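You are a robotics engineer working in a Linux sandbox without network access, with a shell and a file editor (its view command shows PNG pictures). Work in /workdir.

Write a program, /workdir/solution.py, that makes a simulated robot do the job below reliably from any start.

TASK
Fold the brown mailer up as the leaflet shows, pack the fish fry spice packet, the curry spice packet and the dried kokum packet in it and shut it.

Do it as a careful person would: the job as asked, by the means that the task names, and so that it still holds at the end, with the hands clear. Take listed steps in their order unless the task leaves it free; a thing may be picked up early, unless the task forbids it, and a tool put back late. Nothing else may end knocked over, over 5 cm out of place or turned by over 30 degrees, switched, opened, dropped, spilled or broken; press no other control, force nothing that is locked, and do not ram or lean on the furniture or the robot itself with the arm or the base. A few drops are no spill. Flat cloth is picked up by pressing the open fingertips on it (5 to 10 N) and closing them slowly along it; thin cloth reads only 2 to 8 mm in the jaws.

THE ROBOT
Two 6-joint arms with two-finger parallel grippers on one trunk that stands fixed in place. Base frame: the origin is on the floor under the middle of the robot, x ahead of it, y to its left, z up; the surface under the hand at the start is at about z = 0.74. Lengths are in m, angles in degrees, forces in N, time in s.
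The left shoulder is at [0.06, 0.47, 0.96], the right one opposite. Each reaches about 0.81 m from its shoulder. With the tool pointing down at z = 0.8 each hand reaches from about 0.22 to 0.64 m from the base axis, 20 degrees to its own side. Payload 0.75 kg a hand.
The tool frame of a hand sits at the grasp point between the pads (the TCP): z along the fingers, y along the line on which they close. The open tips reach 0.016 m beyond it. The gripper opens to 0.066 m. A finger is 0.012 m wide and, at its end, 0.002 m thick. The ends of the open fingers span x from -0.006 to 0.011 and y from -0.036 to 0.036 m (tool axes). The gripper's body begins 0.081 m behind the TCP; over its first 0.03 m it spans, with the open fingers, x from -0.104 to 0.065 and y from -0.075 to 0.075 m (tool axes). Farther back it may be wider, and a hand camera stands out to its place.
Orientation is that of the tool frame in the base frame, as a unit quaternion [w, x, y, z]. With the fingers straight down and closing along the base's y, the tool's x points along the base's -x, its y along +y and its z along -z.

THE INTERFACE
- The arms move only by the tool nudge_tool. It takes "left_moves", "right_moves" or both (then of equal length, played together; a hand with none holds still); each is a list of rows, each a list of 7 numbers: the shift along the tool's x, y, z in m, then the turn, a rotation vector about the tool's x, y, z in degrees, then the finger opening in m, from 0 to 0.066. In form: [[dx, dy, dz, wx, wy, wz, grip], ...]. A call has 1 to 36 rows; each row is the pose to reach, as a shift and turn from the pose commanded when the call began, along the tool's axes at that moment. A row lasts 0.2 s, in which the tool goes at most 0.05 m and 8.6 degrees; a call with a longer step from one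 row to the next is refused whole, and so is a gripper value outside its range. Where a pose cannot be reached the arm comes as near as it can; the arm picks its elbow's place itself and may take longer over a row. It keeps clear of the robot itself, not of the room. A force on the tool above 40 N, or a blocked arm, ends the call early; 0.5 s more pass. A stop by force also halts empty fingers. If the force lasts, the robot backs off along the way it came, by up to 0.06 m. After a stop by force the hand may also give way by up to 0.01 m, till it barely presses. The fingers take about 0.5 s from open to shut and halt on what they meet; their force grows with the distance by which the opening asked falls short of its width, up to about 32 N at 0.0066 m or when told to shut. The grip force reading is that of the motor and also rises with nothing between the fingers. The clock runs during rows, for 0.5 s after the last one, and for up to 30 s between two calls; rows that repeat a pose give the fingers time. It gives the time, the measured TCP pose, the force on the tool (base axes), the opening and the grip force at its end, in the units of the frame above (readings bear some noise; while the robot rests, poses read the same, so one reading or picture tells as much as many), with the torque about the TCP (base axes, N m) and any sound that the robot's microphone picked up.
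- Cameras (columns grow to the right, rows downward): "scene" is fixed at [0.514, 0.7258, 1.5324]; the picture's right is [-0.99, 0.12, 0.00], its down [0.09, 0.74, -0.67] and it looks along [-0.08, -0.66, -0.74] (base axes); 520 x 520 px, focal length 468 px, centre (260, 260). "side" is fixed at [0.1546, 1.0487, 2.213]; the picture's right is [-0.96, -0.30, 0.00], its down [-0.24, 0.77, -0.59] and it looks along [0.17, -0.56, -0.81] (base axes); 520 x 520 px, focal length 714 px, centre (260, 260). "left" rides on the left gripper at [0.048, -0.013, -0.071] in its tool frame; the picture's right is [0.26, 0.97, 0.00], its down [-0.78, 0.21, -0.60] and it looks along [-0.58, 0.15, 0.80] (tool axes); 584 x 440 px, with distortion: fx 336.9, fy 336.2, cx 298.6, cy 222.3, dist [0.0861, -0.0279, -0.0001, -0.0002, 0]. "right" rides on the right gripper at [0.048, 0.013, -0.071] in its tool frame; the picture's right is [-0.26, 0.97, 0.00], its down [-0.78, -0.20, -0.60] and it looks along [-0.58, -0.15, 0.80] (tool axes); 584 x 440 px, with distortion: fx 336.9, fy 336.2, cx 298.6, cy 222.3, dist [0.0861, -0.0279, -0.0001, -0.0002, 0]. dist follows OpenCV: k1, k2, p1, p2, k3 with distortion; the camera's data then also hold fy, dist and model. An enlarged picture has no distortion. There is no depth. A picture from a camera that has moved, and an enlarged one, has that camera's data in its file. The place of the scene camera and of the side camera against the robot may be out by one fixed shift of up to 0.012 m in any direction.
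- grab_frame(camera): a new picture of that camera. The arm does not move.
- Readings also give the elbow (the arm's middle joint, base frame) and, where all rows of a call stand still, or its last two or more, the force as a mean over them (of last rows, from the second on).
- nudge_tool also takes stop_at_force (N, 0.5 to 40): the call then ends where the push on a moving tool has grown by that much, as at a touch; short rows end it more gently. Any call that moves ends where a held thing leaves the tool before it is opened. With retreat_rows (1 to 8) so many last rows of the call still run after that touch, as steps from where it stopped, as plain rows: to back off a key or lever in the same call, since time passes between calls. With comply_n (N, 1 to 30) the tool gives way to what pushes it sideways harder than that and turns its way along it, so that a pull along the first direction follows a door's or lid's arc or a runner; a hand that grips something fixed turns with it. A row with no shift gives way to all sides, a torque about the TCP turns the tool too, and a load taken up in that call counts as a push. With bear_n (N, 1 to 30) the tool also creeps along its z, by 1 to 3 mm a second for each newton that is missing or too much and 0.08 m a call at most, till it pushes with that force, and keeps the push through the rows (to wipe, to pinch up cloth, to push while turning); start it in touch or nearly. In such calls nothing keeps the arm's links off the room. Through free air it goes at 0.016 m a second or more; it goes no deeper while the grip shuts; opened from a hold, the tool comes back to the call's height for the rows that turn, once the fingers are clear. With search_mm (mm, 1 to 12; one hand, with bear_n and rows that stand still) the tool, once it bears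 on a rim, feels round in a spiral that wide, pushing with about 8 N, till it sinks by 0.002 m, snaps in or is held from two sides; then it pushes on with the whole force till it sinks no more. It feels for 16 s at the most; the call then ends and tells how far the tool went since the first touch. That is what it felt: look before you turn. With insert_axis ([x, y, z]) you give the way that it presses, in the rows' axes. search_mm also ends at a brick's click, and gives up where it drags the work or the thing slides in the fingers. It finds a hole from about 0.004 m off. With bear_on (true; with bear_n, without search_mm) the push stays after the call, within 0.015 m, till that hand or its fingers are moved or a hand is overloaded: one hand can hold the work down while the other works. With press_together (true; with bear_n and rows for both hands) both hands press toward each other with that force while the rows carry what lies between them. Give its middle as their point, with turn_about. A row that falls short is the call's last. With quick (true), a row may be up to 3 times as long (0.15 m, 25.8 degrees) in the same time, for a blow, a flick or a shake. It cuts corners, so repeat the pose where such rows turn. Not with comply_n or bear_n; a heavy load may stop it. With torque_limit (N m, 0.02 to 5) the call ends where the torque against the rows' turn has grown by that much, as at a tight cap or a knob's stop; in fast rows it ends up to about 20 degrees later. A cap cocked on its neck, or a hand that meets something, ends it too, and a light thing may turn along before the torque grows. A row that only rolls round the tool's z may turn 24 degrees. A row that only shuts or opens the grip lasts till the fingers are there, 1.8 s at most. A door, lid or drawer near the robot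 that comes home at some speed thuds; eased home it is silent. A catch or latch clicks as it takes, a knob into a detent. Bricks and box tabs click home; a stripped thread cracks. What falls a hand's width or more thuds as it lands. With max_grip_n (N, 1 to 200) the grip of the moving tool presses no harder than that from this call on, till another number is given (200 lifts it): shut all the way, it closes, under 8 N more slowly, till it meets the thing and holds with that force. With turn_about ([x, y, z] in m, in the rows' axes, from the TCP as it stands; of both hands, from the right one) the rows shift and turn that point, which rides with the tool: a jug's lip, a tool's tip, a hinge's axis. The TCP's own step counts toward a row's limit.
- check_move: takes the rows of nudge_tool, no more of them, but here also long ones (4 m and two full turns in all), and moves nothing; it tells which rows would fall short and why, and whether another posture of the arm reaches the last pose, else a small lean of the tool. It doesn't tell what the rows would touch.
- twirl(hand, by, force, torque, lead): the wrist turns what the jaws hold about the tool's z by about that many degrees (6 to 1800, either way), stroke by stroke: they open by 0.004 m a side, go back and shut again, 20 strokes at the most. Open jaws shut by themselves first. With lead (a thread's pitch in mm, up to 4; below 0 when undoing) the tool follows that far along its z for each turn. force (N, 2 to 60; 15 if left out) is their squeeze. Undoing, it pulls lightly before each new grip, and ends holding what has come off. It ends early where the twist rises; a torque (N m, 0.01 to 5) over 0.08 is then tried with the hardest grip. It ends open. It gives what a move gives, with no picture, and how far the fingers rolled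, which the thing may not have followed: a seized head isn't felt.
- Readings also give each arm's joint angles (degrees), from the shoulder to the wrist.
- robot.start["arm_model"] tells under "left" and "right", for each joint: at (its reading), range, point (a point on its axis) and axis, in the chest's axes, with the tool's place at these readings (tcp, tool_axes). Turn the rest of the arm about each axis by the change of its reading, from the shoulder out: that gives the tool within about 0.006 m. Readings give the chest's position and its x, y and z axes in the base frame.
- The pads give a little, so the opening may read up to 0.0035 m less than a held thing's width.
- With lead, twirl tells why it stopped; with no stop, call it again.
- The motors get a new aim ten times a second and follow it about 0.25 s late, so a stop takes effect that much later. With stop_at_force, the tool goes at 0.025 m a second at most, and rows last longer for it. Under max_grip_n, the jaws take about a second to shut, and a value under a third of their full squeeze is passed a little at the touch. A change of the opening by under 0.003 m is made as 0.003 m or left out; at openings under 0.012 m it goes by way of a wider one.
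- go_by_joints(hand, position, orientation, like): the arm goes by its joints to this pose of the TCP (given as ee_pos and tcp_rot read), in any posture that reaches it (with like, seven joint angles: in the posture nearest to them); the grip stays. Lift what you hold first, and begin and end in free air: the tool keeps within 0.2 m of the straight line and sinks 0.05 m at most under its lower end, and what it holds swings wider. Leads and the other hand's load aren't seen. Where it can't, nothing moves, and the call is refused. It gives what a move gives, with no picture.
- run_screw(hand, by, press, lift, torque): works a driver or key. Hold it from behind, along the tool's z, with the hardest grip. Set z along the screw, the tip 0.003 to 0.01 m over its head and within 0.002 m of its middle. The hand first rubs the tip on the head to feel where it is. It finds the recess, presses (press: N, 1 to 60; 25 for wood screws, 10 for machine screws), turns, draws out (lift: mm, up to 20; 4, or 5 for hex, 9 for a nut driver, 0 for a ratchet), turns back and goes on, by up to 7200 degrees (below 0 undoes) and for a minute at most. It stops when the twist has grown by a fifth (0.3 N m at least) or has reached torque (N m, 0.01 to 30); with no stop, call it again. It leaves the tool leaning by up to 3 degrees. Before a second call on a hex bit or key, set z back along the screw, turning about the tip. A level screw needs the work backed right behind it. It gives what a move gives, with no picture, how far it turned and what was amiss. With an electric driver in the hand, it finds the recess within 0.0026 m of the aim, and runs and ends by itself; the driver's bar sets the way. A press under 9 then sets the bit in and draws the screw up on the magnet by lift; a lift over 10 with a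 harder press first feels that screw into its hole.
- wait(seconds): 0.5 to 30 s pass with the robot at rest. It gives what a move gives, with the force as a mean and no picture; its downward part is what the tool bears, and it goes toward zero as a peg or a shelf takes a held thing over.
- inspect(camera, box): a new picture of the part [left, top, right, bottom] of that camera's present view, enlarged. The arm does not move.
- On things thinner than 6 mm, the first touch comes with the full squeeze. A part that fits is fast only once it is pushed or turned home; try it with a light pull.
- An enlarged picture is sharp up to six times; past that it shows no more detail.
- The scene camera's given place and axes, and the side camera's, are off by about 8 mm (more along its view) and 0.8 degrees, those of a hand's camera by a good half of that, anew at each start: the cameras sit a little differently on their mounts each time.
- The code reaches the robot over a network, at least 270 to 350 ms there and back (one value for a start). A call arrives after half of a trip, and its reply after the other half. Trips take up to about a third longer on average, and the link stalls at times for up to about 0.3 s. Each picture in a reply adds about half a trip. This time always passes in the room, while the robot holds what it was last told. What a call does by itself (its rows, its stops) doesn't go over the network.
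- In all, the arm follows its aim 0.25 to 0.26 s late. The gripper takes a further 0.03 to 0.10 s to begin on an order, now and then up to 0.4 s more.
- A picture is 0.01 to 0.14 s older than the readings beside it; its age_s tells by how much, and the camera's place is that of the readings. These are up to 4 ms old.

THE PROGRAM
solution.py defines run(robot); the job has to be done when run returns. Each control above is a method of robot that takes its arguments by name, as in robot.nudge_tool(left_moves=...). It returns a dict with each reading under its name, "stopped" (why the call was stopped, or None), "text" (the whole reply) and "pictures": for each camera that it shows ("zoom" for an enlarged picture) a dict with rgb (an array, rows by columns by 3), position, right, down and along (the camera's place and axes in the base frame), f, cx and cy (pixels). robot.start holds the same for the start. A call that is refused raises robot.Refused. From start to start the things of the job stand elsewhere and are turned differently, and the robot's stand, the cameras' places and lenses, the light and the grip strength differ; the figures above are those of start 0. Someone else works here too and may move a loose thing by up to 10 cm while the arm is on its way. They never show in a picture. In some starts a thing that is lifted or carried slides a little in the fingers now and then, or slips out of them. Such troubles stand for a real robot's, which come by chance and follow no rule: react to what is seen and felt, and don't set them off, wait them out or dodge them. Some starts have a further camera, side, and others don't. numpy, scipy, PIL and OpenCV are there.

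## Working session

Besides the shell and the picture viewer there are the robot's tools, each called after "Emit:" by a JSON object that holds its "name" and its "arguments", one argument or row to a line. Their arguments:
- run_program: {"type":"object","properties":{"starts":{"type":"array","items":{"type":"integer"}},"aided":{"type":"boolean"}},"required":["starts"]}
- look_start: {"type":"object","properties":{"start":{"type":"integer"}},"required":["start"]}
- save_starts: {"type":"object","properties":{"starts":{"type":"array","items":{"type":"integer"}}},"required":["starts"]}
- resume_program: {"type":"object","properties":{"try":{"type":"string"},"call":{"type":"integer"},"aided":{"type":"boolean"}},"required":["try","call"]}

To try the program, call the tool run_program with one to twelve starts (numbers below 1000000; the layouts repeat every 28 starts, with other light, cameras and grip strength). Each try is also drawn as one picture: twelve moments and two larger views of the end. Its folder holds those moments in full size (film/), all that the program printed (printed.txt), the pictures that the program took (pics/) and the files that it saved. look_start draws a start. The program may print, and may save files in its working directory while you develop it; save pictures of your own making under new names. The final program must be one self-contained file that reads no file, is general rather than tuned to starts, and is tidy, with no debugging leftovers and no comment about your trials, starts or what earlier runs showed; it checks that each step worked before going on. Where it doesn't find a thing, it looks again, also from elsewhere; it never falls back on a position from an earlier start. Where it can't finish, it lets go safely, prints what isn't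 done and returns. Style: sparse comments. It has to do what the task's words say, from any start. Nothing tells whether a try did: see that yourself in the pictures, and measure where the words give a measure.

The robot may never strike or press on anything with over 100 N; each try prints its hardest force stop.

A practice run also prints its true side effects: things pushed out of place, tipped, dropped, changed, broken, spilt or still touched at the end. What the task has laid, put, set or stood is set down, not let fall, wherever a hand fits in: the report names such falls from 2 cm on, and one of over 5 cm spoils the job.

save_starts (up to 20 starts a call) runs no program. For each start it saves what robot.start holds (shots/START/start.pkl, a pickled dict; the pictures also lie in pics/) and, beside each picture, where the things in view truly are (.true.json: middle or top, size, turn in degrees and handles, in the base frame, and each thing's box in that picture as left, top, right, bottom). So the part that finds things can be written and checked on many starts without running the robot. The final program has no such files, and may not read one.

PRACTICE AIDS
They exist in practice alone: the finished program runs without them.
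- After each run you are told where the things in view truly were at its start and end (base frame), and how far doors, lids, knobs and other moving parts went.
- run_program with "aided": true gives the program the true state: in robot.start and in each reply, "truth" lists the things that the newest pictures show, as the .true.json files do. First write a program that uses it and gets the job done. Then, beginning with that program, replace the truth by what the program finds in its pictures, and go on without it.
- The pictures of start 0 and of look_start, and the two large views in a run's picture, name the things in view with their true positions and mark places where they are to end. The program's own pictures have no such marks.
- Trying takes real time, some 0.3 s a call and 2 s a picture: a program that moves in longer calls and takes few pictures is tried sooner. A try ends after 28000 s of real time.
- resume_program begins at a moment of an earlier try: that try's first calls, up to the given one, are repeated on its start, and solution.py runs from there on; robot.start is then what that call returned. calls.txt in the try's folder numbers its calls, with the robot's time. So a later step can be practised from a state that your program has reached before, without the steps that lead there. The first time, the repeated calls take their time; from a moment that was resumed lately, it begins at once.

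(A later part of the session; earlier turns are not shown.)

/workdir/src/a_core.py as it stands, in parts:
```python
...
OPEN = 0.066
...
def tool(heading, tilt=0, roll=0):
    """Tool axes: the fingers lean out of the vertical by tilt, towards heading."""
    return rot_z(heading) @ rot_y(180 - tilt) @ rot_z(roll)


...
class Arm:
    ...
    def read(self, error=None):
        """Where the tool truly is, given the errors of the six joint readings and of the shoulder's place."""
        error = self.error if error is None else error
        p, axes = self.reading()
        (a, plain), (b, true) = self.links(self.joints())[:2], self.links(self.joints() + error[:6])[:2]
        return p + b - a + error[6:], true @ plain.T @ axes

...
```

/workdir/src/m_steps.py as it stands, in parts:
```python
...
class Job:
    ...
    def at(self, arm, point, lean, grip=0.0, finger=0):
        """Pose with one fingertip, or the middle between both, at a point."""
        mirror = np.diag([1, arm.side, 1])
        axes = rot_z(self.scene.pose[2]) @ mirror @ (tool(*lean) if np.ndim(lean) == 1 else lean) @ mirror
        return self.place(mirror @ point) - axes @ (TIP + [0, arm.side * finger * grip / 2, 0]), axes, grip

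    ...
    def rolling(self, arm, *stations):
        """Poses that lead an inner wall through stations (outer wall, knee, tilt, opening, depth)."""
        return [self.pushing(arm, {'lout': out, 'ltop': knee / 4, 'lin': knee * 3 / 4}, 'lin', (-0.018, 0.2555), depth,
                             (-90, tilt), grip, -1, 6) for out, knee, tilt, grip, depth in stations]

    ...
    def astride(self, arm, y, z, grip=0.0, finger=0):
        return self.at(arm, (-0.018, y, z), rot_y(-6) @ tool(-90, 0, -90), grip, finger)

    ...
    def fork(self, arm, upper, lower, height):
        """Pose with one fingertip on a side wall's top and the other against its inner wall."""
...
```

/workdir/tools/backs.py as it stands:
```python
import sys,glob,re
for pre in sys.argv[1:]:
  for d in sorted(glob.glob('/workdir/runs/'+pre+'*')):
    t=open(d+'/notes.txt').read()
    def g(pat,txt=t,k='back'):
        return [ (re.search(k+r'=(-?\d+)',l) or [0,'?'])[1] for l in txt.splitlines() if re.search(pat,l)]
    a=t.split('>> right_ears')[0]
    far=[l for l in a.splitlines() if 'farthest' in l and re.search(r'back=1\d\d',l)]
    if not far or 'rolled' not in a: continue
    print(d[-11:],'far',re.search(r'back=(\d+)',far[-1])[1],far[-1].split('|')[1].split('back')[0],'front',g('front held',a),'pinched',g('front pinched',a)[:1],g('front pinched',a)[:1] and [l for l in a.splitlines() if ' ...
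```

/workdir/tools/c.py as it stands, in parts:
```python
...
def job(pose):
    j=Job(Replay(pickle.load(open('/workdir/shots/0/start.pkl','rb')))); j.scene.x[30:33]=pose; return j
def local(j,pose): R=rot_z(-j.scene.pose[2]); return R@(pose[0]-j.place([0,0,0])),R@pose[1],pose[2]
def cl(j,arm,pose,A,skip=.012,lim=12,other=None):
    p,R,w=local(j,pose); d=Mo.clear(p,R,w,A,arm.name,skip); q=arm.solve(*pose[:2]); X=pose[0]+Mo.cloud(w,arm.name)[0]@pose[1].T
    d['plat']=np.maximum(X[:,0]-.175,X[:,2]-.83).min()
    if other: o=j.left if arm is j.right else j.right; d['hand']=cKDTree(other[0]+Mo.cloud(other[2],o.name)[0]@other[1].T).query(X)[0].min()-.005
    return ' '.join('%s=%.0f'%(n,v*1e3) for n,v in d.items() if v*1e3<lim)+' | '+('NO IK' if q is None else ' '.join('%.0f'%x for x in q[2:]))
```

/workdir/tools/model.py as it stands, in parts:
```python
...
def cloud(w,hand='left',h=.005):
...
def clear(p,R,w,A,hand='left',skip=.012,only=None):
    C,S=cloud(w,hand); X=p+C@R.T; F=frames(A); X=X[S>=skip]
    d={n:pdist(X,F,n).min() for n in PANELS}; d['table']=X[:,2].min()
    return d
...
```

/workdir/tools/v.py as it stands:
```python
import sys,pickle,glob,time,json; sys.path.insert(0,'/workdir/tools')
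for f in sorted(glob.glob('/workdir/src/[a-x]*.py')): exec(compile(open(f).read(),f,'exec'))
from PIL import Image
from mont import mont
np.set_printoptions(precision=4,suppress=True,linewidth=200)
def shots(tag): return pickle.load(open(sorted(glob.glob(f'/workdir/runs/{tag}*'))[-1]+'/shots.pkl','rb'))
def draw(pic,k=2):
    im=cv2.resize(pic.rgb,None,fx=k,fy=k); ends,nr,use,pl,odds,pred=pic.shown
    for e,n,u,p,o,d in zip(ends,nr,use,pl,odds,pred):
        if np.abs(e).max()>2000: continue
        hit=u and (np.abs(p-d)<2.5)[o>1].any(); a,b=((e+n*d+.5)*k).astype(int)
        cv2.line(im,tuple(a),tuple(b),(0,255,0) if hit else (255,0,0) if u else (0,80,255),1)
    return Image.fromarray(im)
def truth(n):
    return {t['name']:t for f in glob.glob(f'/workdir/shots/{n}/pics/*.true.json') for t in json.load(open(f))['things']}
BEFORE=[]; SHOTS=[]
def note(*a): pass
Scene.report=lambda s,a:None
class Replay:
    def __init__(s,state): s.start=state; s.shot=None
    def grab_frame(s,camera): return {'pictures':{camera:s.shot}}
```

```bash
cd /workdir && for s in 13 37 48; do echo == $s; sed -n '/>> right_latch$/,/>> \(pack\|trouble\)/p' runs/087_start$s/notes.txt | head -34 | sed -E 's/(lbe|lfe|rbe|rwing|lwing|lid|tuck|rfe|lin|ltop|lout)=-?[0-9]+(\(-?[0-9]+\))?\??( |$)//g; s/\[ +/[/g; s/ +/ /g' | cut -c1-190; done; for s in 36 53 6; do echo == $s; sed -n '/>> left_latch$/,/>> \(right_ears\|trouble\)/p' runs/087_start$s/notes.txt | head -14 | sed -E 's/(lbe|lfe|rbe|rwing|lwing|lid|tuck|rfe)=-?[0-9]+(\(-?[0-9]+\))?\??( |$)//g; s/\[ +/[/g; s/ +/ /g' | cut -c1-190; done
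```

```text
== 13
366 753s >> right_latch
368 pinched up [-18.1 -104.3 17.4] low [-18.1 -95.9 17.4] F [0. 1. 0.] click 0 | 327 111 -1 3/0 rin=111 rout=90 rtop=69
370 pushed up [-19.7 -115.9 22.4] low [-19.8 -94.6 22.5] F [2. 12. -3.] click 0 | 326 110 1 3/1 rin=110 rout=90 rtop=69
371 dragged up [-20.7 -117.8 13.6] low [-20.7 -96.6 13.7] F [1. 8. 4.] click 0 | 326 110 -1 3/0 rin=103 rout=90 rtop=77
373 hover up [29.6 -101.9 86.8] low [-13.7 -89.2 63.5] F [-0. 8. -1.] click 0 | 327 110 0 3/0 rin=101 rout=90 rtop=80 
374 landed up [29.6 -102.1 80.4] low [-13.1 -89.7 57.4] F [-2. -1. 2.] click 0 | 328 110 -1 3/0 rin=100 rout=90 rtop=80 
375 closed up [27.2 -97.5 78. ] low [-13.9 -89.7 56. ] F [-1. 4. 0.] click 1 | 328 110 0 3/0 rin=100 rout=90 rtop=80 
376 pressed up [27.6 -97.7 75.7] low [-15.1 -90.3 52.9] F [-4. 2. 24.] click 1 | 328 110 -1 3/0 rin=86 rout=90 rtop=95 
379 firm | 328 110 0 3/0 rin=86 rout=90 rtop=94
381 782s >> pack
== 37
234 471s >> right_latch
236 pinched up [-16. -106.3 15.6] low [-16. -98. 15.6] F [1. 1. 3.] click 0 | 334 111 -1 3/0 rin=111 rout=90 rtop=69
238 pushed up [-21.1 -118.6 21.9] low [-21.2 -99.1 22. ] F [3. 9. -4.] click 0 | 332 108 2 1/1 rin=110 rout=90 rtop=70
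239 dragged up [-21.2 -119.7 13.6] low [-21.3 -99.9 13.6] F [-1. 4. 6.] click 1 | 332 108 -1 1/0 rin=100 rout=90 rtop=80
241 hover up [33.6 -107.2 90.7] low [-8.8 -94.5 67.9] F [-3. -4. 2.] click 1 | 332 108 0 1/0 rin=98 rout=90 rtop=81 
242 landed up [32. -106.9 77.2] low [-10.6 -94.4 54.6] F [-2. -2. 4.] click 1 | 332 108 -1 1/0 rin=99 rout=90 rtop=81 
243 closed up [30.5 -103. 76.3] low [-10.7 -95. 53.8] F [2. 13. 8.] click 1 | 332 108 -1 2/0 rin=99 rout=90 rtop=82 
244 pressed up [31. -102.9 74.7] low [-11.8 -94.9 51.5] F [-2. 2. 24.] click 1 | 332 108 -1 2/0 rin=86 rout=90 rtop=95 
247 firm | 332 108 0 1/0 rin=86 rout=90 rtop=94
249 500s >> pack
== 48
220 443s >> right_latch
222 pinched up [-17.3 -104.6 17.3] low [-17.2 -96.4 17.4] F [-0. 1. -0.] click 0 | 328 110 0 2/0 rin=112 rout=90 rtop=68
224 pushed up [-21.8 -117.9 22. ] low [-21.9 -96.4 22.1] F [1. 8. -3.] click 0 | 327 109 2 1/1 rin=110 rout=90 rtop=70
225 dragged up [-21.5 -118.5 14.1] low [-21.5 -97. 14.3] F [2. 9. 7.] click 0 | 326 109 -1 1/0 rin=100 rout=90 rtop=80
227 hover up [28.7 -103. 86.8] low [-12.4 -91.4 64.9] F [-1. 4. 0.] click 1 | 327 108 1 2/1 rin=100 rout=90 rtop=81 
228 landed up [28.9 -103.6 78.4] low [-12.5 -91.9 56.2] F [1. 10. 10.] click 1 | 327 108 -1 2/0 rin=97 rout=90 rtop=84 
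229 closed up [29. -99.3 77.9] low [-12.9 -91.8 55.6] F [-3. 2. 4.] click 1 | 327 108 -1 2/0 rin=96 rout=90 rtop=84 
230 pressed up [28.9 -99.3 76.2] low [-13.8 -91.7 53.2] F [-5. -0. 26.] click 1 | 327 108 -1 2/0 rin=86 rout=90 rtop=95 
233 firm | 327 108 0 2/0 rin=86 rout=90 rtop=94
235 472s >> pack
== 36
170 322s >> left_latch
172 pinched up [-18.7 105.8 13.8] low [-18.6 97.7 13.8] F [1. -1. 1.] click 0 | 392 232 -1 -8/0 back=82 front=90 lin=113 lout=90 ltop=67 
174 pushed up [-21.2 116.4 19.5] low [-21.4 97.4 19.5] F [0. -6. -5.] click 0 | 392 233 0 -8/0 back=82 front=90 lin=110 lout=90 ltop=70 
175 dragged up [-21.3 116.4 11.2] low [-21.4 97.3 11.2] F [-1. -6. 4.] click 0 | 392 233 -1 -7/0 back=82 front=90 lin=108 lout=90 ltop=72 
177 hover up [31.6 105.4 89.3] low [-11.6 92.1 66.9] F [-1. -4. 1.] click 0 | 392 233 0 -7/0 back=82 front=90 lin=107 lout=90 ltop=72 
178 landed up [31.6 104.8 79.9] low [-11.5 92. 57.3] F [0. -4. 3.] click 0 | 391 233 -1 -7/0 back=82 front=90 lin=107 lout=90 ltop=73 
179 closed up [32.2 100.5 78. ] low [-9.6 92.3 55.9] F [1. -7. 4.] click 0 | 391 233 -1 -7/0 back=82 front=90 lin=105 lout=90 ltop=75 
180 pressed up [32.2 100.6 76.3] low [-10.2 92.4 53.7] F [-3. -9. 26.] click 1 | 391 233 -1 -7/0 back=82 front=90 lin=93 lout=90 ltop=88 
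185 351s >> right_ears
== 53
205 404s >> left_latch
207 pinched up [-18.2 104.8 13.1] low [-18.2 96.8 13. ] F [3. -1. 0.] click 0 | 392 228 0 -7/0 back=82 front=89 lin=110 lout=90 ltop=70 
209 pushed up [-20.5 117.9 19.7] low [-20.7 97.3 19.6] F [1. -5. -4.] click 0 | 391 229 0 -7/0 back=82 front=89 lin=110 lout=90 ltop=70 
210 dragged up [-20. 118.1 11.4] low [-20. 97.1 11.5] F [-1. -7. 5.] click 0 | 391 229 -1 -7/0 back=82 front=89 lin=109 lout=90 ltop=72 
212 hover up [31.6 104.8 88.8] low [-11.1 91.8 66.2] F [-0. -5. 0.] click 0 | 391 229 0 -6/0 back=82 front=89 lin=108 lout=90 ltop=72 
213 landed up [30.8 104.4 79.8] low [-11.8 92. 57.5] F [-1. -6. 4.] click 0 | 391 229 -1 -6/0 back=82 front=89 lin=108 lout=90 ltop=72 
214 closed up [29.8 99.3 76.8] low [-11.3 91.5 55.5] F [-1. -5. 2.] click 0 | 391 229 -1 -6/0 back=82 front=89 lin=108 lout=90 ltop=73 
215 pressed up [29.5 99.6 74.2] low [-12.3 91.8 52.3] F [-4. -8. 23.] click 1 | 391 229 -1 -6/0 back=82 front=88 lin=95 lout=90 ltop=85 
220 435s >> right_ears
== 6
167 328s >> left_latch
169 pinched up [-20. 106.8 13.5] low [-20. 98.5 13.5] F [2. 0. -0.] click 0 | 398 234 0 -7/0 back=83 front=90 lin=121 lout=90 ltop=58 
171 pushed up [-21.3 117.6 19.2] low [-21.5 97.8 19.2] F [2. -7. -4.] click 0 | 397 235 0 -7/0 back=83 front=90 lin=122 lout=90 ltop=56 
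172 dragged up [-22. 118.8 12.3] low [-22. 98.7 12.4] F [-0. -6. 5.] click 0 | 397 235 -1 -7/0 back=83 front=90 lin=120 lout=90 ltop=60 
174 hover up [31.1 102.8 90.3] low [-12. 89.6 67.6] F [-4. -7. 4.] click 0 | 397 236 -1 -6/0 back=83 front=90 lin=104 lout=87 ltop=38 
175 landed up [31.8 103.6 80.1] low [-10.8 91.1 57.6] F [1. -7. 3.] click 0 | 397 236 -1 -6/0 back=83 front=90 lin=125 lout=90 ltop=45 
176 closed up [31.7 100.1 78.2] low [-9.7 91.9 56.4] F [1. -8. 4.] click 0 | 397 236 -1 -6/0 back=83 front=90 lin=123 lout=90 ltop=51 
177 pressed up [31.7 100.1 75.8] low [-10.9 92. 53.4] F [-5. -9. 26.] click 0 | 397 236 -1 -6/0 back=83 front=89 lin=104 lout=90 ltop=71 
178 closed up [30.2 99.2 77.3] low [-11.4 94.2 55.7] F [1. -8. -2.] click 0 | 396 237 0 -6/0 back=83 front=89 lin=111 lout=90 ltop=69 
179 pressed up [29.2 99.7 72.8] low [-13.6 94.7 50.6] F [-4. -11. 24.] click 1 | 395 238 -1 -5/0 back=87 front=89 lin=86 lout=90 ltop=95 
184 362s >> right_ears
```

```bash
cd /workdir && cat tools/c.py; python3 tools/backs.py 079 080 087 | cut -c1-200
```

```text
# clearances of designed poses, in the mailer's frame
exec(open('/workdir/tools/v.py').read())
import model as Mo, b as Bb
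from scipy.spatial import cKDTree
def job(pose):
    j=Job(Replay(pickle.load(open('/workdir/shots/0/start.pkl','rb')))); j.scene.x[30:33]=pose; return j
def local(j,pose): R=rot_z(-j.scene.pose[2]); return R@(pose[0]-j.place([0,0,0])),R@pose[1],pose[2]
def cl(j,arm,pose,A,skip=.012,lim=12,other=None):
    p,R,w=local(j,pose); d=Mo.clear(p,R,w,A,arm.name,skip); q=arm.solve(*pose[:2]); X=pose[0]+Mo.cloud(w,arm.name)[0]@pose[1].T
    d['plat']=np.maximum(X[:,0]-.175,X[:,2]-.83).min()
    if other: o=j.left if arm is j.right else j.right; d['hand']=cKDTree(other[0]+Mo.cloud(other[2],o.name)[0]@other[1].T).query(X)[0].min()-.005
    return ' '.join('%s=%.0f'%(n,v*1e3) for n,v in d.items() if v*1e3<lim)+' | '+('NO IK' if q is None else ' '.join('%.0f'%x for x in q[2:]))
/079_start0 far 150  394 244 -1 -3/0  front ['77'] pinched ['75']  388 234 0 -5/0 ear ['82'] roll ['82'] press ['82', '82']
079_start13 far 148  395 239 -1 -1/0  front ['78'] pinched ['75']  410 234 0 -9/0 ear ['81'] roll ['81'] press ['81', '88']
079_start17 far 151  394 241 -1 -2/0  front ['79', '77'] pinched ['75']  397 238 0 -6/0 ear ['83'] roll ['82'] press ['82', '87']
079_start18 far 151  390 245 -1 -1/0  front ['79'] pinched ['77']  396 242 0 -6/0 ear ['83'] roll ['82'] press ['82']
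079_start21 far 151  398 242 -1 -2/0  front ['78'] pinched ['76']  403 232 0 -5/0 ear ['83'] roll ['82'] press ['82', '88']
079_start22 far 151  388 243 -1 -2/0  front ['78'] pinched ['76']  384 242 0 -5/0 ear ['83'] roll ['83'] press ['83', '87']
079_start23 far 151  394 244 -1 -3/0  front ['78'] pinched ['76']  384 238 0 -5/1 ear ['83'] roll ['82'] press ['82']
079_start24 far 150  390 248 -1 -4/0  front ['78'] pinched ['76']  400 239 0 -11/ ear ['83'] roll ['82'] press ['82']
079_start26 far 150  394 241 -1 -1/0  front ['78'] pinched ['76']  402 236 0 -5/0 ear ['83'] roll ['82'] press ['82', '88']
079_start27 far 151  390 244 -1 0/0  front ['78'] pinched ['76']  401 235 0 -8/0 ear ['84'] roll ['83'] press ['83', '87']
/079_start5 far 150  389 241 -1 -3/0  front ['78'] pinched ['77']  399 234 0 -9/0 ear ['83'] roll ['82'] press ['83', '88']
/079_start7 far 151  386 239 -1 -2/0  front ['78'] pinched ['76']  395 235 0 -7/0 ear ['83'] roll ['82'] press ['87']
080_start17 far 150  390 239 -1 0/0  front ['78'] pinched ['76']  397 231 0 -6/1 ear ['83'] roll ['81'] press ['81']
/080_start2 far 150  384 234 -1 -1/0  front ['79'] pinched ['77']  397 227 0 -8/0 ear ['83'] roll ['82'] press ['82']
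080_start21 far 151  400 241 -1 -1/0  front ['78'] pinched ['77']  403 236 0 -5/0 ear ['83'] roll ['83'] press ['83', '88']
080_start22 far 151  382 239 -1 0/0  front ['78'] pinched ['77']  389 232 0 -4/0 ear ['83'] roll ['82'] press ['82', '82']
080_start23 far 151  395 244 -1 -5/0  front ['78'] pinched ['77']  385 237 0 -6/0 ear ['83'] roll ['83'] press ['83', '87']
080_start25 far 150  393 236 -1 -3/0  front ['78'] pinched ['76']  405 227 0 -10/ ear ['82'] roll ['81'] press ['81', '81']
080_start26 far 150  392 240 -1 -1/0  front ['78'] pinched ['77']  396 234 0 -5/0 ear ['83'] roll ['82'] press ['82', '87']
080_start27 far 151  392 244 -1 3/0  front ['78'] pinched ['76']  401 231 0 -3/0 ear ['83'] roll ['82'] press ['83', '86']
/080_start6 far 146  400 250 -1 -4/0  front ['78', '76'] pinched ['73']  398 240 0 -5/0 ear ['80'] roll ['79'] press ['79', '80', '80', '80', '79', '79']
087_start13 far 151  379 236 -1 0/0  front ['78'] pinched ['76']  393 228 0 -6/0 ear ['83'] roll ['82'] press ['82', '82', '81', '81', '80', '80']
087_start36 far 151  377 241 -1 0/0  front ['80'] pinched ['78']  392 235 0 -8/1 ear ['83'] roll ['82'] press ['82']
087_start37 far 151  393 232 -1 1/0  front ['79'] pinched ['76']  409 220 0 -6/0 ear ['83'] roll ['83'] press ['83', '87']
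087_start38 far 151  394 236 -1 -1/0  front ['79'] pinched ['77']  403 229 0 -9/0 ear ['83'] roll ['83'] press ['83', '87']
087_start43 far 151  384 233 -1 2/0  front ['79'] pinched ['78']  396 228 0 -4/0 ear ['?'] roll ['83'] press ['83', '86']
087_start48 far 150  388 237 -1 -3/0  front ['77'] pinched ['76']  401 227 0 -9/1 ear ['82'] roll ['80'] press ['81', '81']
087_start53 far 151  386 234 -1 -3/0  front ['78', '76'] pinched ['74']  387 234 0 -5/0 ear ['83'] roll ['82'] press ['82']
/087_start6 far 151  396 241 -1 -4/0  front ['79'] pinched ['75']  396 238 0 -6/0 ear ['83'] roll ['83'] press ['83', '87']
```

```bash
cd /workdir && cat > /tmp/t1.py <<'EOF'
exec(open('/workdir/tools/c.py').read())
j=job((0.395,0.23,-7)); a=j.left
for lid,lw in ((-32,-3),(-22,-3),(-15,-3),(-15,-30),(-5,-3),(-5,-40)):
    A=dict(front=90,back=85,lid=lid,lwing=lw,rwing=-8,lfe=90,lbe=90,lout=90,ltop=70,lin=110,rbe=-18)
    print('lid',lid,'wing',lw)
    def show(n,p):
        q,R,w=local(j,p); d=Mo.clear(q,R,w,A,'left',.012); print('   ',n,' '.join('%s=%.0f'%(k,v*1e3) for k,v in d.items() if k in('lid','lwing','tuck','back','rwing') and v<.03))
    for st in ((60,35,42,0,.045),(88,50,25,.02,.05),(90,65,15,.05,.05),(90,82,5,OPEN,.036),(90,120,0,.056,.024),(90,160,0,.028,.024)): show('roll%s'%(st[:2],),j.rolling(a,st)[0])
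    show('pinch',j.astride(a,.1,.013,.04)); show('drag',j.astride(a,.099,.012,.02,-1)); show('up',j.astride(a,.09,.06,.05,-1)); show('hover',j.fork(a,.103,.091,.089)); show('press',j.fork(a,.1,.0955,.073))
EOF
python3 /tmp/t1.py; sed -n 1,80p tools/model.py
```

```text
lid -32 wing -3
    roll(60, 35) 
    roll(88, 50) 
    roll(90, 65) 
    roll(90, 82) 
    roll(90, 120) 
    roll(90, 160) lid=27 lwing=27
    pinch lid=13 lwing=13
    drag lid=13 lwing=13
    up 
    hover back=29 lid=27 lwing=27
    press back=19 lid=19 lwing=20
lid -22 wing -3
    roll(60, 35) 
    roll(88, 50) 
    roll(90, 65) 
    roll(90, 82) 
    roll(90, 120) lid=23 tuck=23 lwing=24
    roll(90, 160) lid=13 tuck=21 lwing=13
    pinch lid=3 tuck=24 lwing=3
    drag lid=2 tuck=24 lwing=3
    up lid=24 tuck=25 lwing=26
    hover back=29 lid=25 lwing=25
    press back=19 lid=19 lwing=21
lid -15 wing -3
    roll(60, 35) 
    roll(88, 50) 
    roll(90, 65) 
    roll(90, 82) tuck=20
    roll(90, 120) lid=11 tuck=11 lwing=13
    roll(90, 160) lid=3 tuck=11 lwing=3
    pinch lid=-1 tuck=13 lwing=-1
    drag lid=-1 tuck=13 lwing=-1
    up lid=13 tuck=13 lwing=16
    hover back=29 lid=23 lwing=23
    press back=19 lid=19 lwing=21
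lid -15 wing -30
    roll(60, 35) 
    roll(88, 50) 
    roll(90, 65) 
    roll(90, 82) tuck=20
    roll(90, 120) lid=11 tuck=11 lwing=11
    roll(90, 160) lid=3 tuck=11 lwing=4
    pinch lid=-1 tuck=13 lwing=-1
    drag lid=-1 tuck=13 lwing=-1
    up lid=13 tuck=13 lwing=14
    hover back=29 lid=23 lwing=24
    press back=19 lid=19 lwing=21
lid -5 wing -3
    roll(60, 35) 
    roll(88, 50) 
    roll(90, 65) tuck=27
    roll(90, 82) lid=29 tuck=0
    roll(90, 120) lid=2 tuck=-1 lwing=9
    roll(90, 160) lid=-1 tuck=-1 lwing=-0
    pinch lid=-1 tuck=-1 lwing=1
    drag lid=-1 tuck=-1 lwing=1
    up lid=4 tuck=5 lwing=10
    hover back=29 lid=20 tuck=19 lwing=20
    press back=19 lid=19 tuck=25 lwing=21
lid -5 wing -40
    roll(60, 35) 
    roll(88, 50) 
    roll(90, 65) tuck=27
    roll(90, 82) lid=29 tuck=0 lwing=27
    roll(90, 120) lid=2 tuck=-1 lwing=11
    roll(90, 160) lid=-1 tuck=-1 lwing=-1
    pinch lid=-1 tuck=-1 lwing=-1
    drag lid=-1 tuck=-1 lwing=-0
    up lid=4 tuck=5 lwing=9
    hover back=29 lid=20 tuck=19 lwing=21
    press back=19 lid=19 tuck=25 lwing=21
import sys; sys.path.insert(0,'/workdir/tools')
from b import *
from PIL import Image, ImageDraw
def _panels():
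    P={'base':(None,None,None,[(-.0515,-.103),(.0515,-.103),(.0515,.103),(-.0515,.103)])}
    rect=lambda x0,x1,y0,y1:[(x0,y0),(x1,y0),(x1,y1),(x0,y1)]
    P['front']=('base',(-.0515,0),(0,1),rect(-.125,-.0515,-.1,.1))
    P['back']=('base',(.0515,0),(0,-1),rect(.0515,.125,-.1,.1))
    P['lid']=('back',(.125,0),(0,-1),rect(.125,.224,-.0924,.0924))
    P['tuck']=('lid',(.224,0),(0,-1),[(.224,-.088),(.272,-.088),(.286,-.082),(.292,-.068),(.292,.068),(.286,.082),(.272,.088),(.224,.088)])
    for n,s in (('l',1),('r',-1)):
        m=lambda Q,k=1:[(k*x,s*y) for x,y in Q]
        ear=[(.0545,.1),(.1225,.1),(.1225,.12),(.105,.148),(.0545,.148)]
        P[n+'fe']=('front',(0,s*.1),(s,0),m(ear,-1)); P[n+'be']=('back',(0,s*.1),(s,0),m(ear))
        P[n+'out']=('base',(0,s*.1032),(s,0),m(rect(-.053,.053,.1032,.1763)))
        P[n+'top']=(n+'out',(0,s*.1763),(s,0),m(rect(-.049,.049,.1763,.1833)))
        P[n+'in']=(n+'top',(0,s*.1833),(s,0),m([(-.049,.1833),(.049,.1833),(.0465,.2555),(-.0465,.2555)]))
        P[n+'wing']=('lid',(0,s*.0924),(s,0),m([(.127,.0924),(.217,.0924),(.194,.156),(.17,.155),(.143,.126)]))
    return P
PANELS=_panels()
def frames(A):
    F={}
    for n,(par,piv,ax,poly) in PANELS.items():
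        if par is None: F[n]=(np.eye(3),np.array([0,0,.0015])); continue
        R,t=F[par]; Q=Rv(np.radians(A.get(n,0))*np.array([*ax,0.])); p=np.array([*piv,0.])
        F[n]=(R@Q,t+R@(p-Q@p))
    return F
def _hp(poly):
    V=np.array(poly); E=np.roll(V,-1,0)-V; N=np.c_[E[:,1],-E[:,0]]; N/=np.linalg.norm(N,axis=1)[:,None]
    if (N@(V.mean(0))-(N*V).sum(1)).max()>0: N=-N
    return N,(N*V).sum(1)
HP={n:_hp(p[3]) for n,p in PANELS.items()}
def pdist(X,F,n):
    R,t=F[n]; L=(X-t)@R; N,c=HP[n]; d=(L[...,:2]@N.T-c).max(-1); z=np.abs(L[...,2])-.0015
    return np.where((d<0)&(z<0),np.maximum(d,z),np.hypot(np.maximum(d,0),np.maximum(z,0)))
def _box(x,y,z,h):
    ax=[np.linspace(a,b,int(np.ceil((b-a)/h))+1) for a,b in(x,y,z)]; G=np.stack(np.meshgrid(*ax,indexing='ij'),-1).reshape(-1,3)
    on=sum((G[:,i]==ax[i][0])|(G[:,i]==ax[i][-1]) for i in range(3))
    return G[on>=2]
def cloud(w,hand='left',h=.005):
    P=[];S=[]
    for s in np.arange(0,.0971,h*.8):
        x0,x1=-.006-.316*min(s,.076),.006+.276*min(s,.076); y0,y1=w/2+.052*s,w/2+.002+.36*min(s,.065)
        for k in(1,-1):
            for x in(x0,(x0+x1)/2,x1):
                for y in(y0,y1): P.append([x,k*y,.016-s]); S.append(s)
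    cy=-.013*SIDE[hand]
    B=np.vstack([_box((-.025,.025),(-.075,.075),(-.107,-.081),h),_box((-.04,.03),(-.035,.035),(-.14,-.107),h*1.5),_box((-.108,-.06),(-.022,.022),(-.14,-.09),h),_box((-.06,-.03),(-.022,.022),(-.14,-.11),h*1.5),_box((.04,.065),(cy-.018,cy+.018),(-.097,-.071),h),_box((-.03,.03),(-.035,.035),(-.225,-.14),h*2)])
    return np.vstack([P,B]),np.r_[S,np.full(len(B),.1)]
def clear(p,R,w,A,hand='left',skip=.012,only=None):
    C,S=cloud(w,hand); X=p+C@R.T; F=frames(A); X=X[S>=skip]
    d={n:pdist(X,F,n).min() for n in PANELS}; d['table']=X[:,2].min()
    return d
def show(scenes,out='/workdir/view/m1.png',views=((0,0),(90,0),(0,90)),px=220,k=520,c=(0,0,.1)):
    im=Image.new('RGB',(px*len(scenes),px*len(views)),'white'); D=ImageDraw.Draw(im)
    for i,(A,hands,*lab) in enumerate(scenes):
        F=frames(A)
        for j,(az,el) in enumerate(views):
            V=Rz(az)@Ry(el); f=lambda X:[(i*px+px/2-k*q[1],j*px+px/2-k*q[2]) for q in (np.atleast_2d(X)-c)@V]
            for n,pp in PANELS.items():
                R,t=F[n]; Q=f(np.c_[pp[3],np.zeros(len(pp[3]))]@R.T+t); D.line(Q+Q[:1],fill=(160,90,0))
            for p,R,w,h in hands:
                for u,v in f(p+cloud(w,h)[0]@R.T): D.point((u,v),fill=(0,0,200) if h=='left' else (0,120,0))
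        if lab: D.text((i*px+3,3),str(lab[0]),fill='black')
    im.save(out)
def plan(way,hand,c,yaw,azs=range(-180,180,15),tilts=range(0,71,10),rolls=range(-180,180,45),cap=.02,lam=.00004,ign=()):
    """way: (tip point in box frame, tip offset y, opening, angles, ignored panels)"""
    G=[(a,t,r) for a in azs for t in tilts for r in rolls if t>0 or a==list(azs)[0] or (a-list(azs)[0])<45]
    Rs=np.array([tool(*g) for g in G]); M=Rz(yaw); cost=[]; Q=[]; info=[]
    for P,y,w,A,ig in way:
        C,S=cloud(w,hand,.008); keep=S>=.008; sl=np.arange(.002,.05,.002); C=np.vstack([C[keep]-[0,y,.016],np.outer(sl,[0,0,-1])]); S=np.r_[S[keep],sl]; F=frames(A)
        q=[ik(hand,np.array(c)+M@(np.array(P)-R@[0,y,.016]),M@R) for R in Rs]; ok=np.array([x is not None and 12<x[4]<115 and abs(x[5])<160 and abs(x[3])<160 and x[2]>20 for x in q])
        X=(np.array(P)+np.einsum('gij,nj->gni',Rs[ok],C)).astype('f4'); allow=np.clip(S/.1,.05,1)
        d=X[...,2]/allow; W=X@M.T+c
        d=np.minimum(d,np.maximum(W[...,0]-.18,W[...,2]-.83)/allow)
        d=np.minimum(d,(.62+.4*X[...,2]-W[...,0])/allow)
        for n in PANELS:
            d=np.minimum(d,pdist(X,F,n)/allow+(S<.09)*(n in ig))
        cl=np.full(len(G),-9.); cl[ok]=d.min(1); info.append(cl)
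        cost.append(np.where(ok,np.maximum(cap-cl,0)**2/cap,9)); Q.append(np.array([x if x is not None else np.zeros(6) for x in q]))
```

```bash
cd /workdir && sed -n '/>> right_ears$/,/>> right_flap$/p' runs/087_start6/log.txt | sed -E 's/(lbe|lfe|lwing|lid|tuck|lin|ltop|lout|front)=-?[0-9]+(\(-?[0-9]+\))?\??( |$)//g; s/\[ +/[/g; s/ +/ /g' | cut -c1-190; echo; sed -n '/>> right_ears$/,/>> trouble1$/p' runs/087_start43/log.txt | sed -E 's/(lbe|lfe|lwing|lid|tuck|lin|ltop|lout|front)=-?[0-9]+(\(-?[0-9]+\))?\??( |$)//g; s/\[ +/[/g; s/ +/ /g' | cut -c1-190; for d in runs/0{79,80,87}*; do echo -n "$(basename $d) "; sed -n '/>> right_ears/,/>> right_flap/p' $d/log.txt | grep -E "LEAN|flap pinched" | awk '/LEAN/{if($3>m)m=$3} /pinched/{printf "[lean %s w %s at %s %s %s] ", m+0, $5, $7,$8,$10; m=0}'; echo; done
```

```text
## 184 362s >> right_ears
185 364s l [351 338 950] [0 1 0] F [0 1 -3] w66.0 | 395 238 -1 -5/0 rbe=-19 rwing=-10
## 186 look l 150/m140 -4 -4 -0.5 back=89 rbe=-19(-19) rwing=-8(-10)
187 367s l [382 336 867] [-2 0 0] F [1 0 1] w36.0 | 395 238 -1 -5/0 rwing=-10
188 369s l [383 336 797] [-1 0 1] F [1 0 1] w36.0 | 395 238 -1 -5/0 back=88 rwing=-10
189 371s l [383 336 796] [-2 0 0] F [1 0 4] w8.6 | 395 236 0 -5/0 back=88 rwing=-10
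## 189 wall held 8.6 | 395 236 0 -5/0 back=88 rwing=-10
190 372s l [383 336 796] [-2 0 0] F [1 0 9] w8.6 | 395 236 -1 -5/0 back=88 rwing=-10
## 190 carried | 395 236 -1 -5/0 back=88 rwing=-10
191 373s l [365 341 798] [-1 0 0] F [2 -2 -3] w8.6 | 379 242 0 -4/0 back=88 rwing=-10
192 375s l [363 341 796] [-2 0 0] F [0 0 13] w8.6 | 378 242 -1 -3/0 back=88 rwing=-10
## 192 carried | 378 242 -1 -3/0 back=88 rwing=-10
193 376s r [299 39 871] [-2 0 0] F [3 4 -2] w65.7 | 378 242 -1 -3/0 back=88 
## 194 look r 143 -3 -3 -0.9 back=89(88) rbe=-17 rwing=-10?
195 380s r [287 74 787] [3 -2 0] F [1 1 2] w0.0 | 378 242 -1 -3/0 
196 384s r [332 143 768] [8 -4 1] F [-1 -5 3] w29.0 | 381 243 -1 -2/0 rbe=-19 rfe=124
197 386s r [325 146 767] [6 -3 1] F [3 2 1] w4.0 | 382 245 0 -1/0 rbe=-19 rfe=172
## 197 flap pinched 4.0 | 382 245 0 -1/0 rbe=-19 rfe=172
198 389s r [322 77 787] [1 -1 1] F [2 2 -4] w43.2 | 382 245 -1 -2/0 rfe=94
## 198 flap free | 382 245 -1 -2/0 rfe=94
199 391s r [303 39 872] [1 0 1] F [0 0 -2] w66.0 | 382 244 -1 -2/0 back=88 rfe=94
## 200 look r 143 -2 -3 -0.1 back=89(88) rfe=97(94) rbe=-16 rwing=-10?
201 394s r [457 67 789] [3 -2 3] F [-3 -3 2] w0.0 | 382 244 -1 -2/0 rbe=-19 rwing=-10
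LEAN right 2.0 -83.0 [0.46 0.12 0.76]
LEAN right 6.5 -89.0 [0.46 0.13 0.75]
LEAN right 2.5 -85.0 [0.45 0.12 0.75]
LEAN right 2.0 -81.0 [0.42 0.15 0.75]
LEAN right 6.0 -85.0 [0.42 0.15 0.75]
202 398s r [444 128 764] [22 -17 -2] F [3 -4 1] w28.1 | 383 247 -1 -1/0 rbe=47 rfe=94 rwing=-10
LEAN right 8.5 -90.0 [0.43 0.16 0.75]
203 400s r [435 136 761] [9 -9 -5] F [3 0 -1] w0.0 | 382 247 -1 -1/0 rbe=47 rfe=94 rwing=-10
## 203 flap pinched 0.0 | 382 247 -1 -1/0 rbe=47 rfe=94 rwing=-10
LEAN right 6.0 -85.0 [0.42 0.15 0.75]
LEAN right 2.0 -81.0 [0.42 0.15 0.75]
204 402s r [418 74 787] [1 -2 0] F [4 3 -4] w43.9 | 370 244 -1 -8/0 rbe=29 rwing=-8
## 204 flap free | 370 244 -1 -8/0 rbe=29 rwing=-8
205 404s r [311 39 869] [-2 0 -2] F [2 5 -1] w66.0 | 370 244 -1 -8/0 back=90 rwing=-8
## 206 look r 24/22/19/m80/m82/m111 -2 -1 -0.3 back=90(90) rfe=96 rbe=94 rwing=-10(-8)?
## 206 404s >> right_flap

## 163 326s >> right_ears
164 328s l [343 331 949] [-1 0 -1] F [1 0 -3] w65.9 | 395 228 -1 -3/0 rbe=-18 rwing=-7
## 165 look l 125/m115 -3 3 0.4 back=89 rbe=-19(-18) rwing=-7(-7)
166 331s l [378 331 868] [-2 -1 1] F [0 1 1] w35.8 | 395 228 -1 -3/0 rwing=-7
167 333s l [377 331 797] [-3 -1 1] F [1 0 1] w35.8 | 395 228 -1 -3/0 back=88 rwing=-7
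168 334s l [377 332 796] [-3 0 0] F [2 0 3] w8.5 | 395 228 0 -3/0 back=88 rwing=-7
## 168 wall held 8.5 | 395 228 0 -3/0 back=88 rwing=-7
169 335s l [377 332 796] [-3 0 0] F [2 -1 12] w8.5 | 395 228 -1 -3/0 back=88 rwing=-7
## 169 carried | 395 228 -1 -3/0 back=88 rwing=-7
170 337s l [364 340 797] [-2 -1 -1] F [3 -2 -2] w8.5 | 380 236 0 -4/0 back=88 rwing=-7
171 338s l [364 341 796] [-2 0 0] F [0 -1 15] w8.5 | 380 236 0 -4/0 back=88 rwing=-7
## 171 carried | 380 236 0 -4/0 back=88 rwing=-7
172 340s r [302 38 871] [1 -1 -1] F [2 4 -2] w65.9 | 380 236 0 -4/0 back=88 
## 173 look r 149 -3 6 0.7 back=89(88) rfe=-4(-1) rbe=-17 rwing=-6?
174 343s r [288 78 786] [0 1 0] F [1 1 1] w0.0 | 380 236 0 -4/0 
175 347s r [334 146 768] [7 -3 1] F [-2 -6 3] w28.6 | 384 238 -1 -2/0 rbe=-18 rfe=124
176 349s r [327 148 767] [5 -2 1] F [3 5 -3] w3.6 | 385 240 0 -2/0 rbe=-18 rfe=172
## 176 flap pinched 3.6 | 385 240 0 -2/0 rbe=-18 rfe=172
177 352s r [326 80 787] [2 0 0] F [2 3 -4] w43.4 | 385 240 -1 -2/0 rfe=93
## 177 flap free | 385 240 -1 -2/0 rfe=93
178 354s r [308 39 871] [1 -1 0] F [0 0 -2] w65.9 | 385 240 -1 -2/0 back=88 rfe=93
## 179 look r 149/m138 -3 5 1.0 back=89(88) rfe=95(93) rbe=-18 rwing=-6?
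180 357s r [463 72 787] [4 -2 1] F [-4 -4 2] w0.0 | 384 240 -1 -2/0 rbe=-18 rwing=-7
LEAN right 2.5 -75.0 [0.46 0.11 0.76]
LEAN right 7.0 -81.0 [0.46 0.12 0.76]
## TROUBLE the right hand cannot reach [0.46 0.12 0.77] [('right_ears', 1347), ('fold_ears', 1163), ('fold_in', 1148), ('rows', 196), ('command', 174), ('nearest', 155)]
## 181 357s >> trouble1
079_start0 [lean 0 w 3.8 at 376 241 -2/0] [lean 6.5 w 4.5 at 375 242 -3/0] 
079_start13 [lean 0 w 3.8 at 380 240 -2/0] [lean 10.5 w 0.0 at 379 243 -3/0] [lean 8 w 4.2 at 373 240 -5/1] 
079_start17 [lean 0 w 4.2 at 380 241 -2/0] [lean 7.5 w 0.0 at 377 244 -3/0] [lean 5 w 4.3 at 372 241 -6/1] 
079_start18 [lean 0 w 3.6 at 374 247 -2/0] [lean 5.5 w 4.2 at 373 247 -3/0] 
079_start21 [lean 0 w 4.8 at 377 245 -2/0] [lean 6 w 0.0 at 375 245 -4/1] [lean 4 w 4.3 at 373 245 -4/1] 
079_start22 [lean 0 w 3.7 at 372 244 -2/0] [lean 6 w 0.0 at 372 247 -2/0] [lean 4 w 4.3 at 363 243 -6/0] 
079_start23 [lean 0 w 3.5 at 375 244 -2/0] [lean 6.5 w 4.8 at 374 244 -3/0] 
079_start24 [lean 0 w 3.8 at 375 244 -2/0] [lean 5 w 0.0 at 376 247 -2/0] [lean 3 w 4.2 at 369 244 -5/0] 
079_start26 [lean 0 w 3.7 at 377 243 -2/0] [lean 7.5 w 0.0 at 375 244 -3/0] [lean 5.5 w 4.1 at 371 243 -5/1] 
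079_start27 [lean 0 w 3.9 at 375 249 -1/0] [lean 8.5 w 0.0 at 376 252 -1/0] [lean 6.5 w 4.0 at 368 248 -4/0] 
079_start5 [lean 0 w 3.4 at 377 241 -2/0] [lean 7.5 w 0.0 at 377 244 -2/0] [lean 5 w 3.8 at 370 242 -5/0] 
079_start7 [lean 0 w 4.0 at 371 242 -3/0] [lean 5.5 w 4.3 at 371 243 -3/0] 
080_start13 
080_start17 [lean 0 w 3.9 at 378 241 -2/0] [lean 7.5 w 0.0 at 377 244 -2/0] [lean 5.5 w 4.4 at 370 241 -6/1] 
080_start2 [lean 0 w 3.5 at 375 243 -1/0] [lean 9 w 0.0 at 374 244 -2/0] [lean 7 w 4.5 at 369 243 -4/1] 
080_start21 [lean 0 w 3.7 at 377 245 -2/0] [lean 6 w 0.0 at 373 246 -4/0] [lean 4 w 4.6 at 372 246 -4/1] 
080_start22 [lean 0 w 4.0 at 372 244 -2/0] [lean 6 w 5.0 at 372 245 -2/0] 
080_start23 [lean 0 w 3.5 at 376 243 -3/0] [lean 7 w 4.8 at 375 243 -3/0] 
080_start25 [lean 0 w 3.6 at 380 239 -2/0] [lean 9 w 0.0 at 382 241 -1/0] [lean 6.5 w 3.9 at 374 240 -5/0] 
080_start26 [lean 0 w 3.7 at 377 243 -2/0] [lean 7.5 w 0.0 at 375 244 -3/0] [lean 5 w 4.1 at 370 242 -5/0] 
080_start27 [lean 0 w 3.4 at 375 249 -1/0] [lean 8.5 w 5.0 at 374 251 -2/0] 
080_start6 [lean 0 w 3.6 at 383 242 -2/0] [lean 6.5 w 11.2 at 381 243 -3/0] [lean 5.5 w 9.9 at 381 244 -3/0] [lean 6 w 10.9 at 380 245 -3/0] 
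087_start13 [lean 0 w 3.8 at 378 241 -2/0] [lean 10 w 0.0 at 378 244 -2/0] [lean 7.5 w 3.8 at 369 241 -6/0] 
087_start29 [lean 0 w 3.6 at 376 245 -2/0] [lean 5.5 w 11.2 at 372 246 -4/0] 
087_start31 [lean 0 w 3.6 at 376 243 -2/0] [lean 8 w 0.0 at 378 246 -2/0] [lean 5.5 w 3.7 at 370 243 -6/0] 
087_start32 [lean 0 w 3.4 at 374 245 -1/0] [lean 4.5 w 9.7 at 373 246 -2/0] 
087_start36 [lean 0 w 4.5 at 370 246 -1/0] [lean 7.5 w 0.0 at 369 249 -2/0] [lean 5.5 w 3.9 at 363 247 -5/1] 
087_start37 [lean 0 w 3.9 at 383 242 -1/0] [lean 9.5 w 0.0 at 381 245 -2/0] [lean 7 w 4.1 at 376 242 -5/0] 
087_start38 [lean 0 w 4.2 at 380 240 -2/0] [lean 6.5 w 0.0 at 377 241 -4/0] [lean 4.5 w 4.5 at 371 239 -7/1] 
087_start43 [lean 0 w 3.6 at 385 240 -2/0] [lean 7 w 0.0 at 378 241 -3/0] [lean 3.5 w 4.1 at 372 239 -6/1] 
087_start47 [lean 0 w 3.3 at 371 240 -2/0] [lean 5 w 10.2 at 369 241 -3/0] [lean 3.5 w 9.3 at 369 241 -3/0] [lean 3.5 w 10.5 at 368 242 -3/0] 
087_start48 [lean 0 w 3.5 at 378 242 -1/0] [lean 9 w 0.0 at 375 243 -3/0] [lean 7 w 3.9 at 370 242 -5/1] 
087_start53 [lean 0 w 3.5 at 378 239 -2/0] [lean 7 w 4.6 at 376 240 -3/0] 
087_start6 [lean 0 w 4.0 at 382 245 -1/0] [lean 8.5 w 0.0 at 382 247 -1/0] 
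```

```bash
cd /workdir && cat tools/trays.py | head -30; python3 tools/trays.py 087 | cut -c1-150; cat > /tmp/t2.py <<'EOF'
exec(open('/workdir/tools/c.py').read())
def path(j,arm,end):
    crease=np.array([end*.0515,.1,.014]); finger=-end; axes=np.eye(3)
    def pose(inside, outside, grip, finger): return j.at(arm, crease + axes @ [inside, outside, 0], axes @ tool(-90, 50, 0), grip, finger)
    def station(angle, radius, gap):
        c, s = np.cos(np.radians(angle)), np.sin(np.radians(angle)); inside = radius * s - 0.004 * c
        return pose(finger * inside, radius * c + 0.004 * s, max(0, inside + gap), finger)
    return [station(a,.03,.014) for a in (-65,-10,20,45,70,90,110)]+[station(135,.025,.008),pose(finger*.0015,-.016,0.,0)]
for P in ((.375,.24,-4),(.36,.236,-4),(.35,.236,-6),(.34,.236,-8),(.33,.236,-8),(.33,.236,-14),(.35,.236,-14),(.34,.22,-8),(.35,.21,-8)):
    j=job(P); a=j.right; out=[]
    for end in (1,-1):
        sp=[];pl=[]
        for p,R,w in path(j,a,end):
            sp.append(np.linalg.norm(p-R[:,2]*a.HAND-a.shoulder)); X=p+Mo.cloud(w,'right')[0]@R.T; pl.append(np.maximum(X[:,0]-.175,X[:,2]-.83).min())
        out.append('span %.0f plat %.0f'%(max(sp)*1e3,min(pl)*1e3))
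    print(P,out,'left:',cl(j,j.left,j.astride(j.left,.1,.04),dict(back=89,lid=-32),lim=-1))
EOF
python3 /tmp/t2.py
```

```text
import sys,glob,pickle,numpy as np
for d in sorted(glob.glob('/workdir/runs/'+sys.argv[1]+'*')):
    C=pickle.load(open(d+'/log.pkl','rb')); P={}; out=[]
    for i,c in enumerate(C):
        for t in (c or {}).get('truth') or []:
            n=t['name']
            if not n.startswith('brown') and 'packet' not in n and 'centre' in t:
                p=np.array(t['centre'])
                if n in P and np.linalg.norm(p-P[n][0])>.003: out.append('%s %d→%d %s'%(n[:13],P[n][1]+1,i+1,((p-P[n][0])*1e3).round()[:2]))
                P[n]=(p,i)
    if out: print(d[-12:],out)
/087_start36 ['narrow parcel 9→255 [ 0. -3.]']
(0.375, 0.24, -4) ['span 580 plat 154', 'span 533 plat 30'] left:  | 129 -4 31 24
(0.36, 0.236, -4) ['span 568 plat 139', 'span 523 plat 15'] left:  | 132 -4 30 26
(0.35, 0.236, -6) ['span 556 plat 121', 'span 517 plat -2'] left:  | 133 -4 29 24
(0.34, 0.236, -8) ['span 545 plat 104', 'span 512 plat -18'] left:  | 134 -4 29 22
(0.33, 0.236, -8) ['span 540 plat 94', 'span 508 plat -27'] left:  | 136 -4 28 23
(0.33, 0.236, -14) ['span 526 plat 72', 'span 509 plat -31'] left:  | 134 -3 29 15
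(0.35, 0.236, -14) ['span 537 plat 92', 'span 516 plat -25'] left:  | 130 -2 30 13
(0.34, 0.22, -8) ['span 532 plat 104', 'span 497 plat -18'] left:  | 133 -4 30 25
(0.35, 0.21, -8) ['span 530 plat 114', 'span 492 plat -9'] left:  | 130 -4 31 26
```

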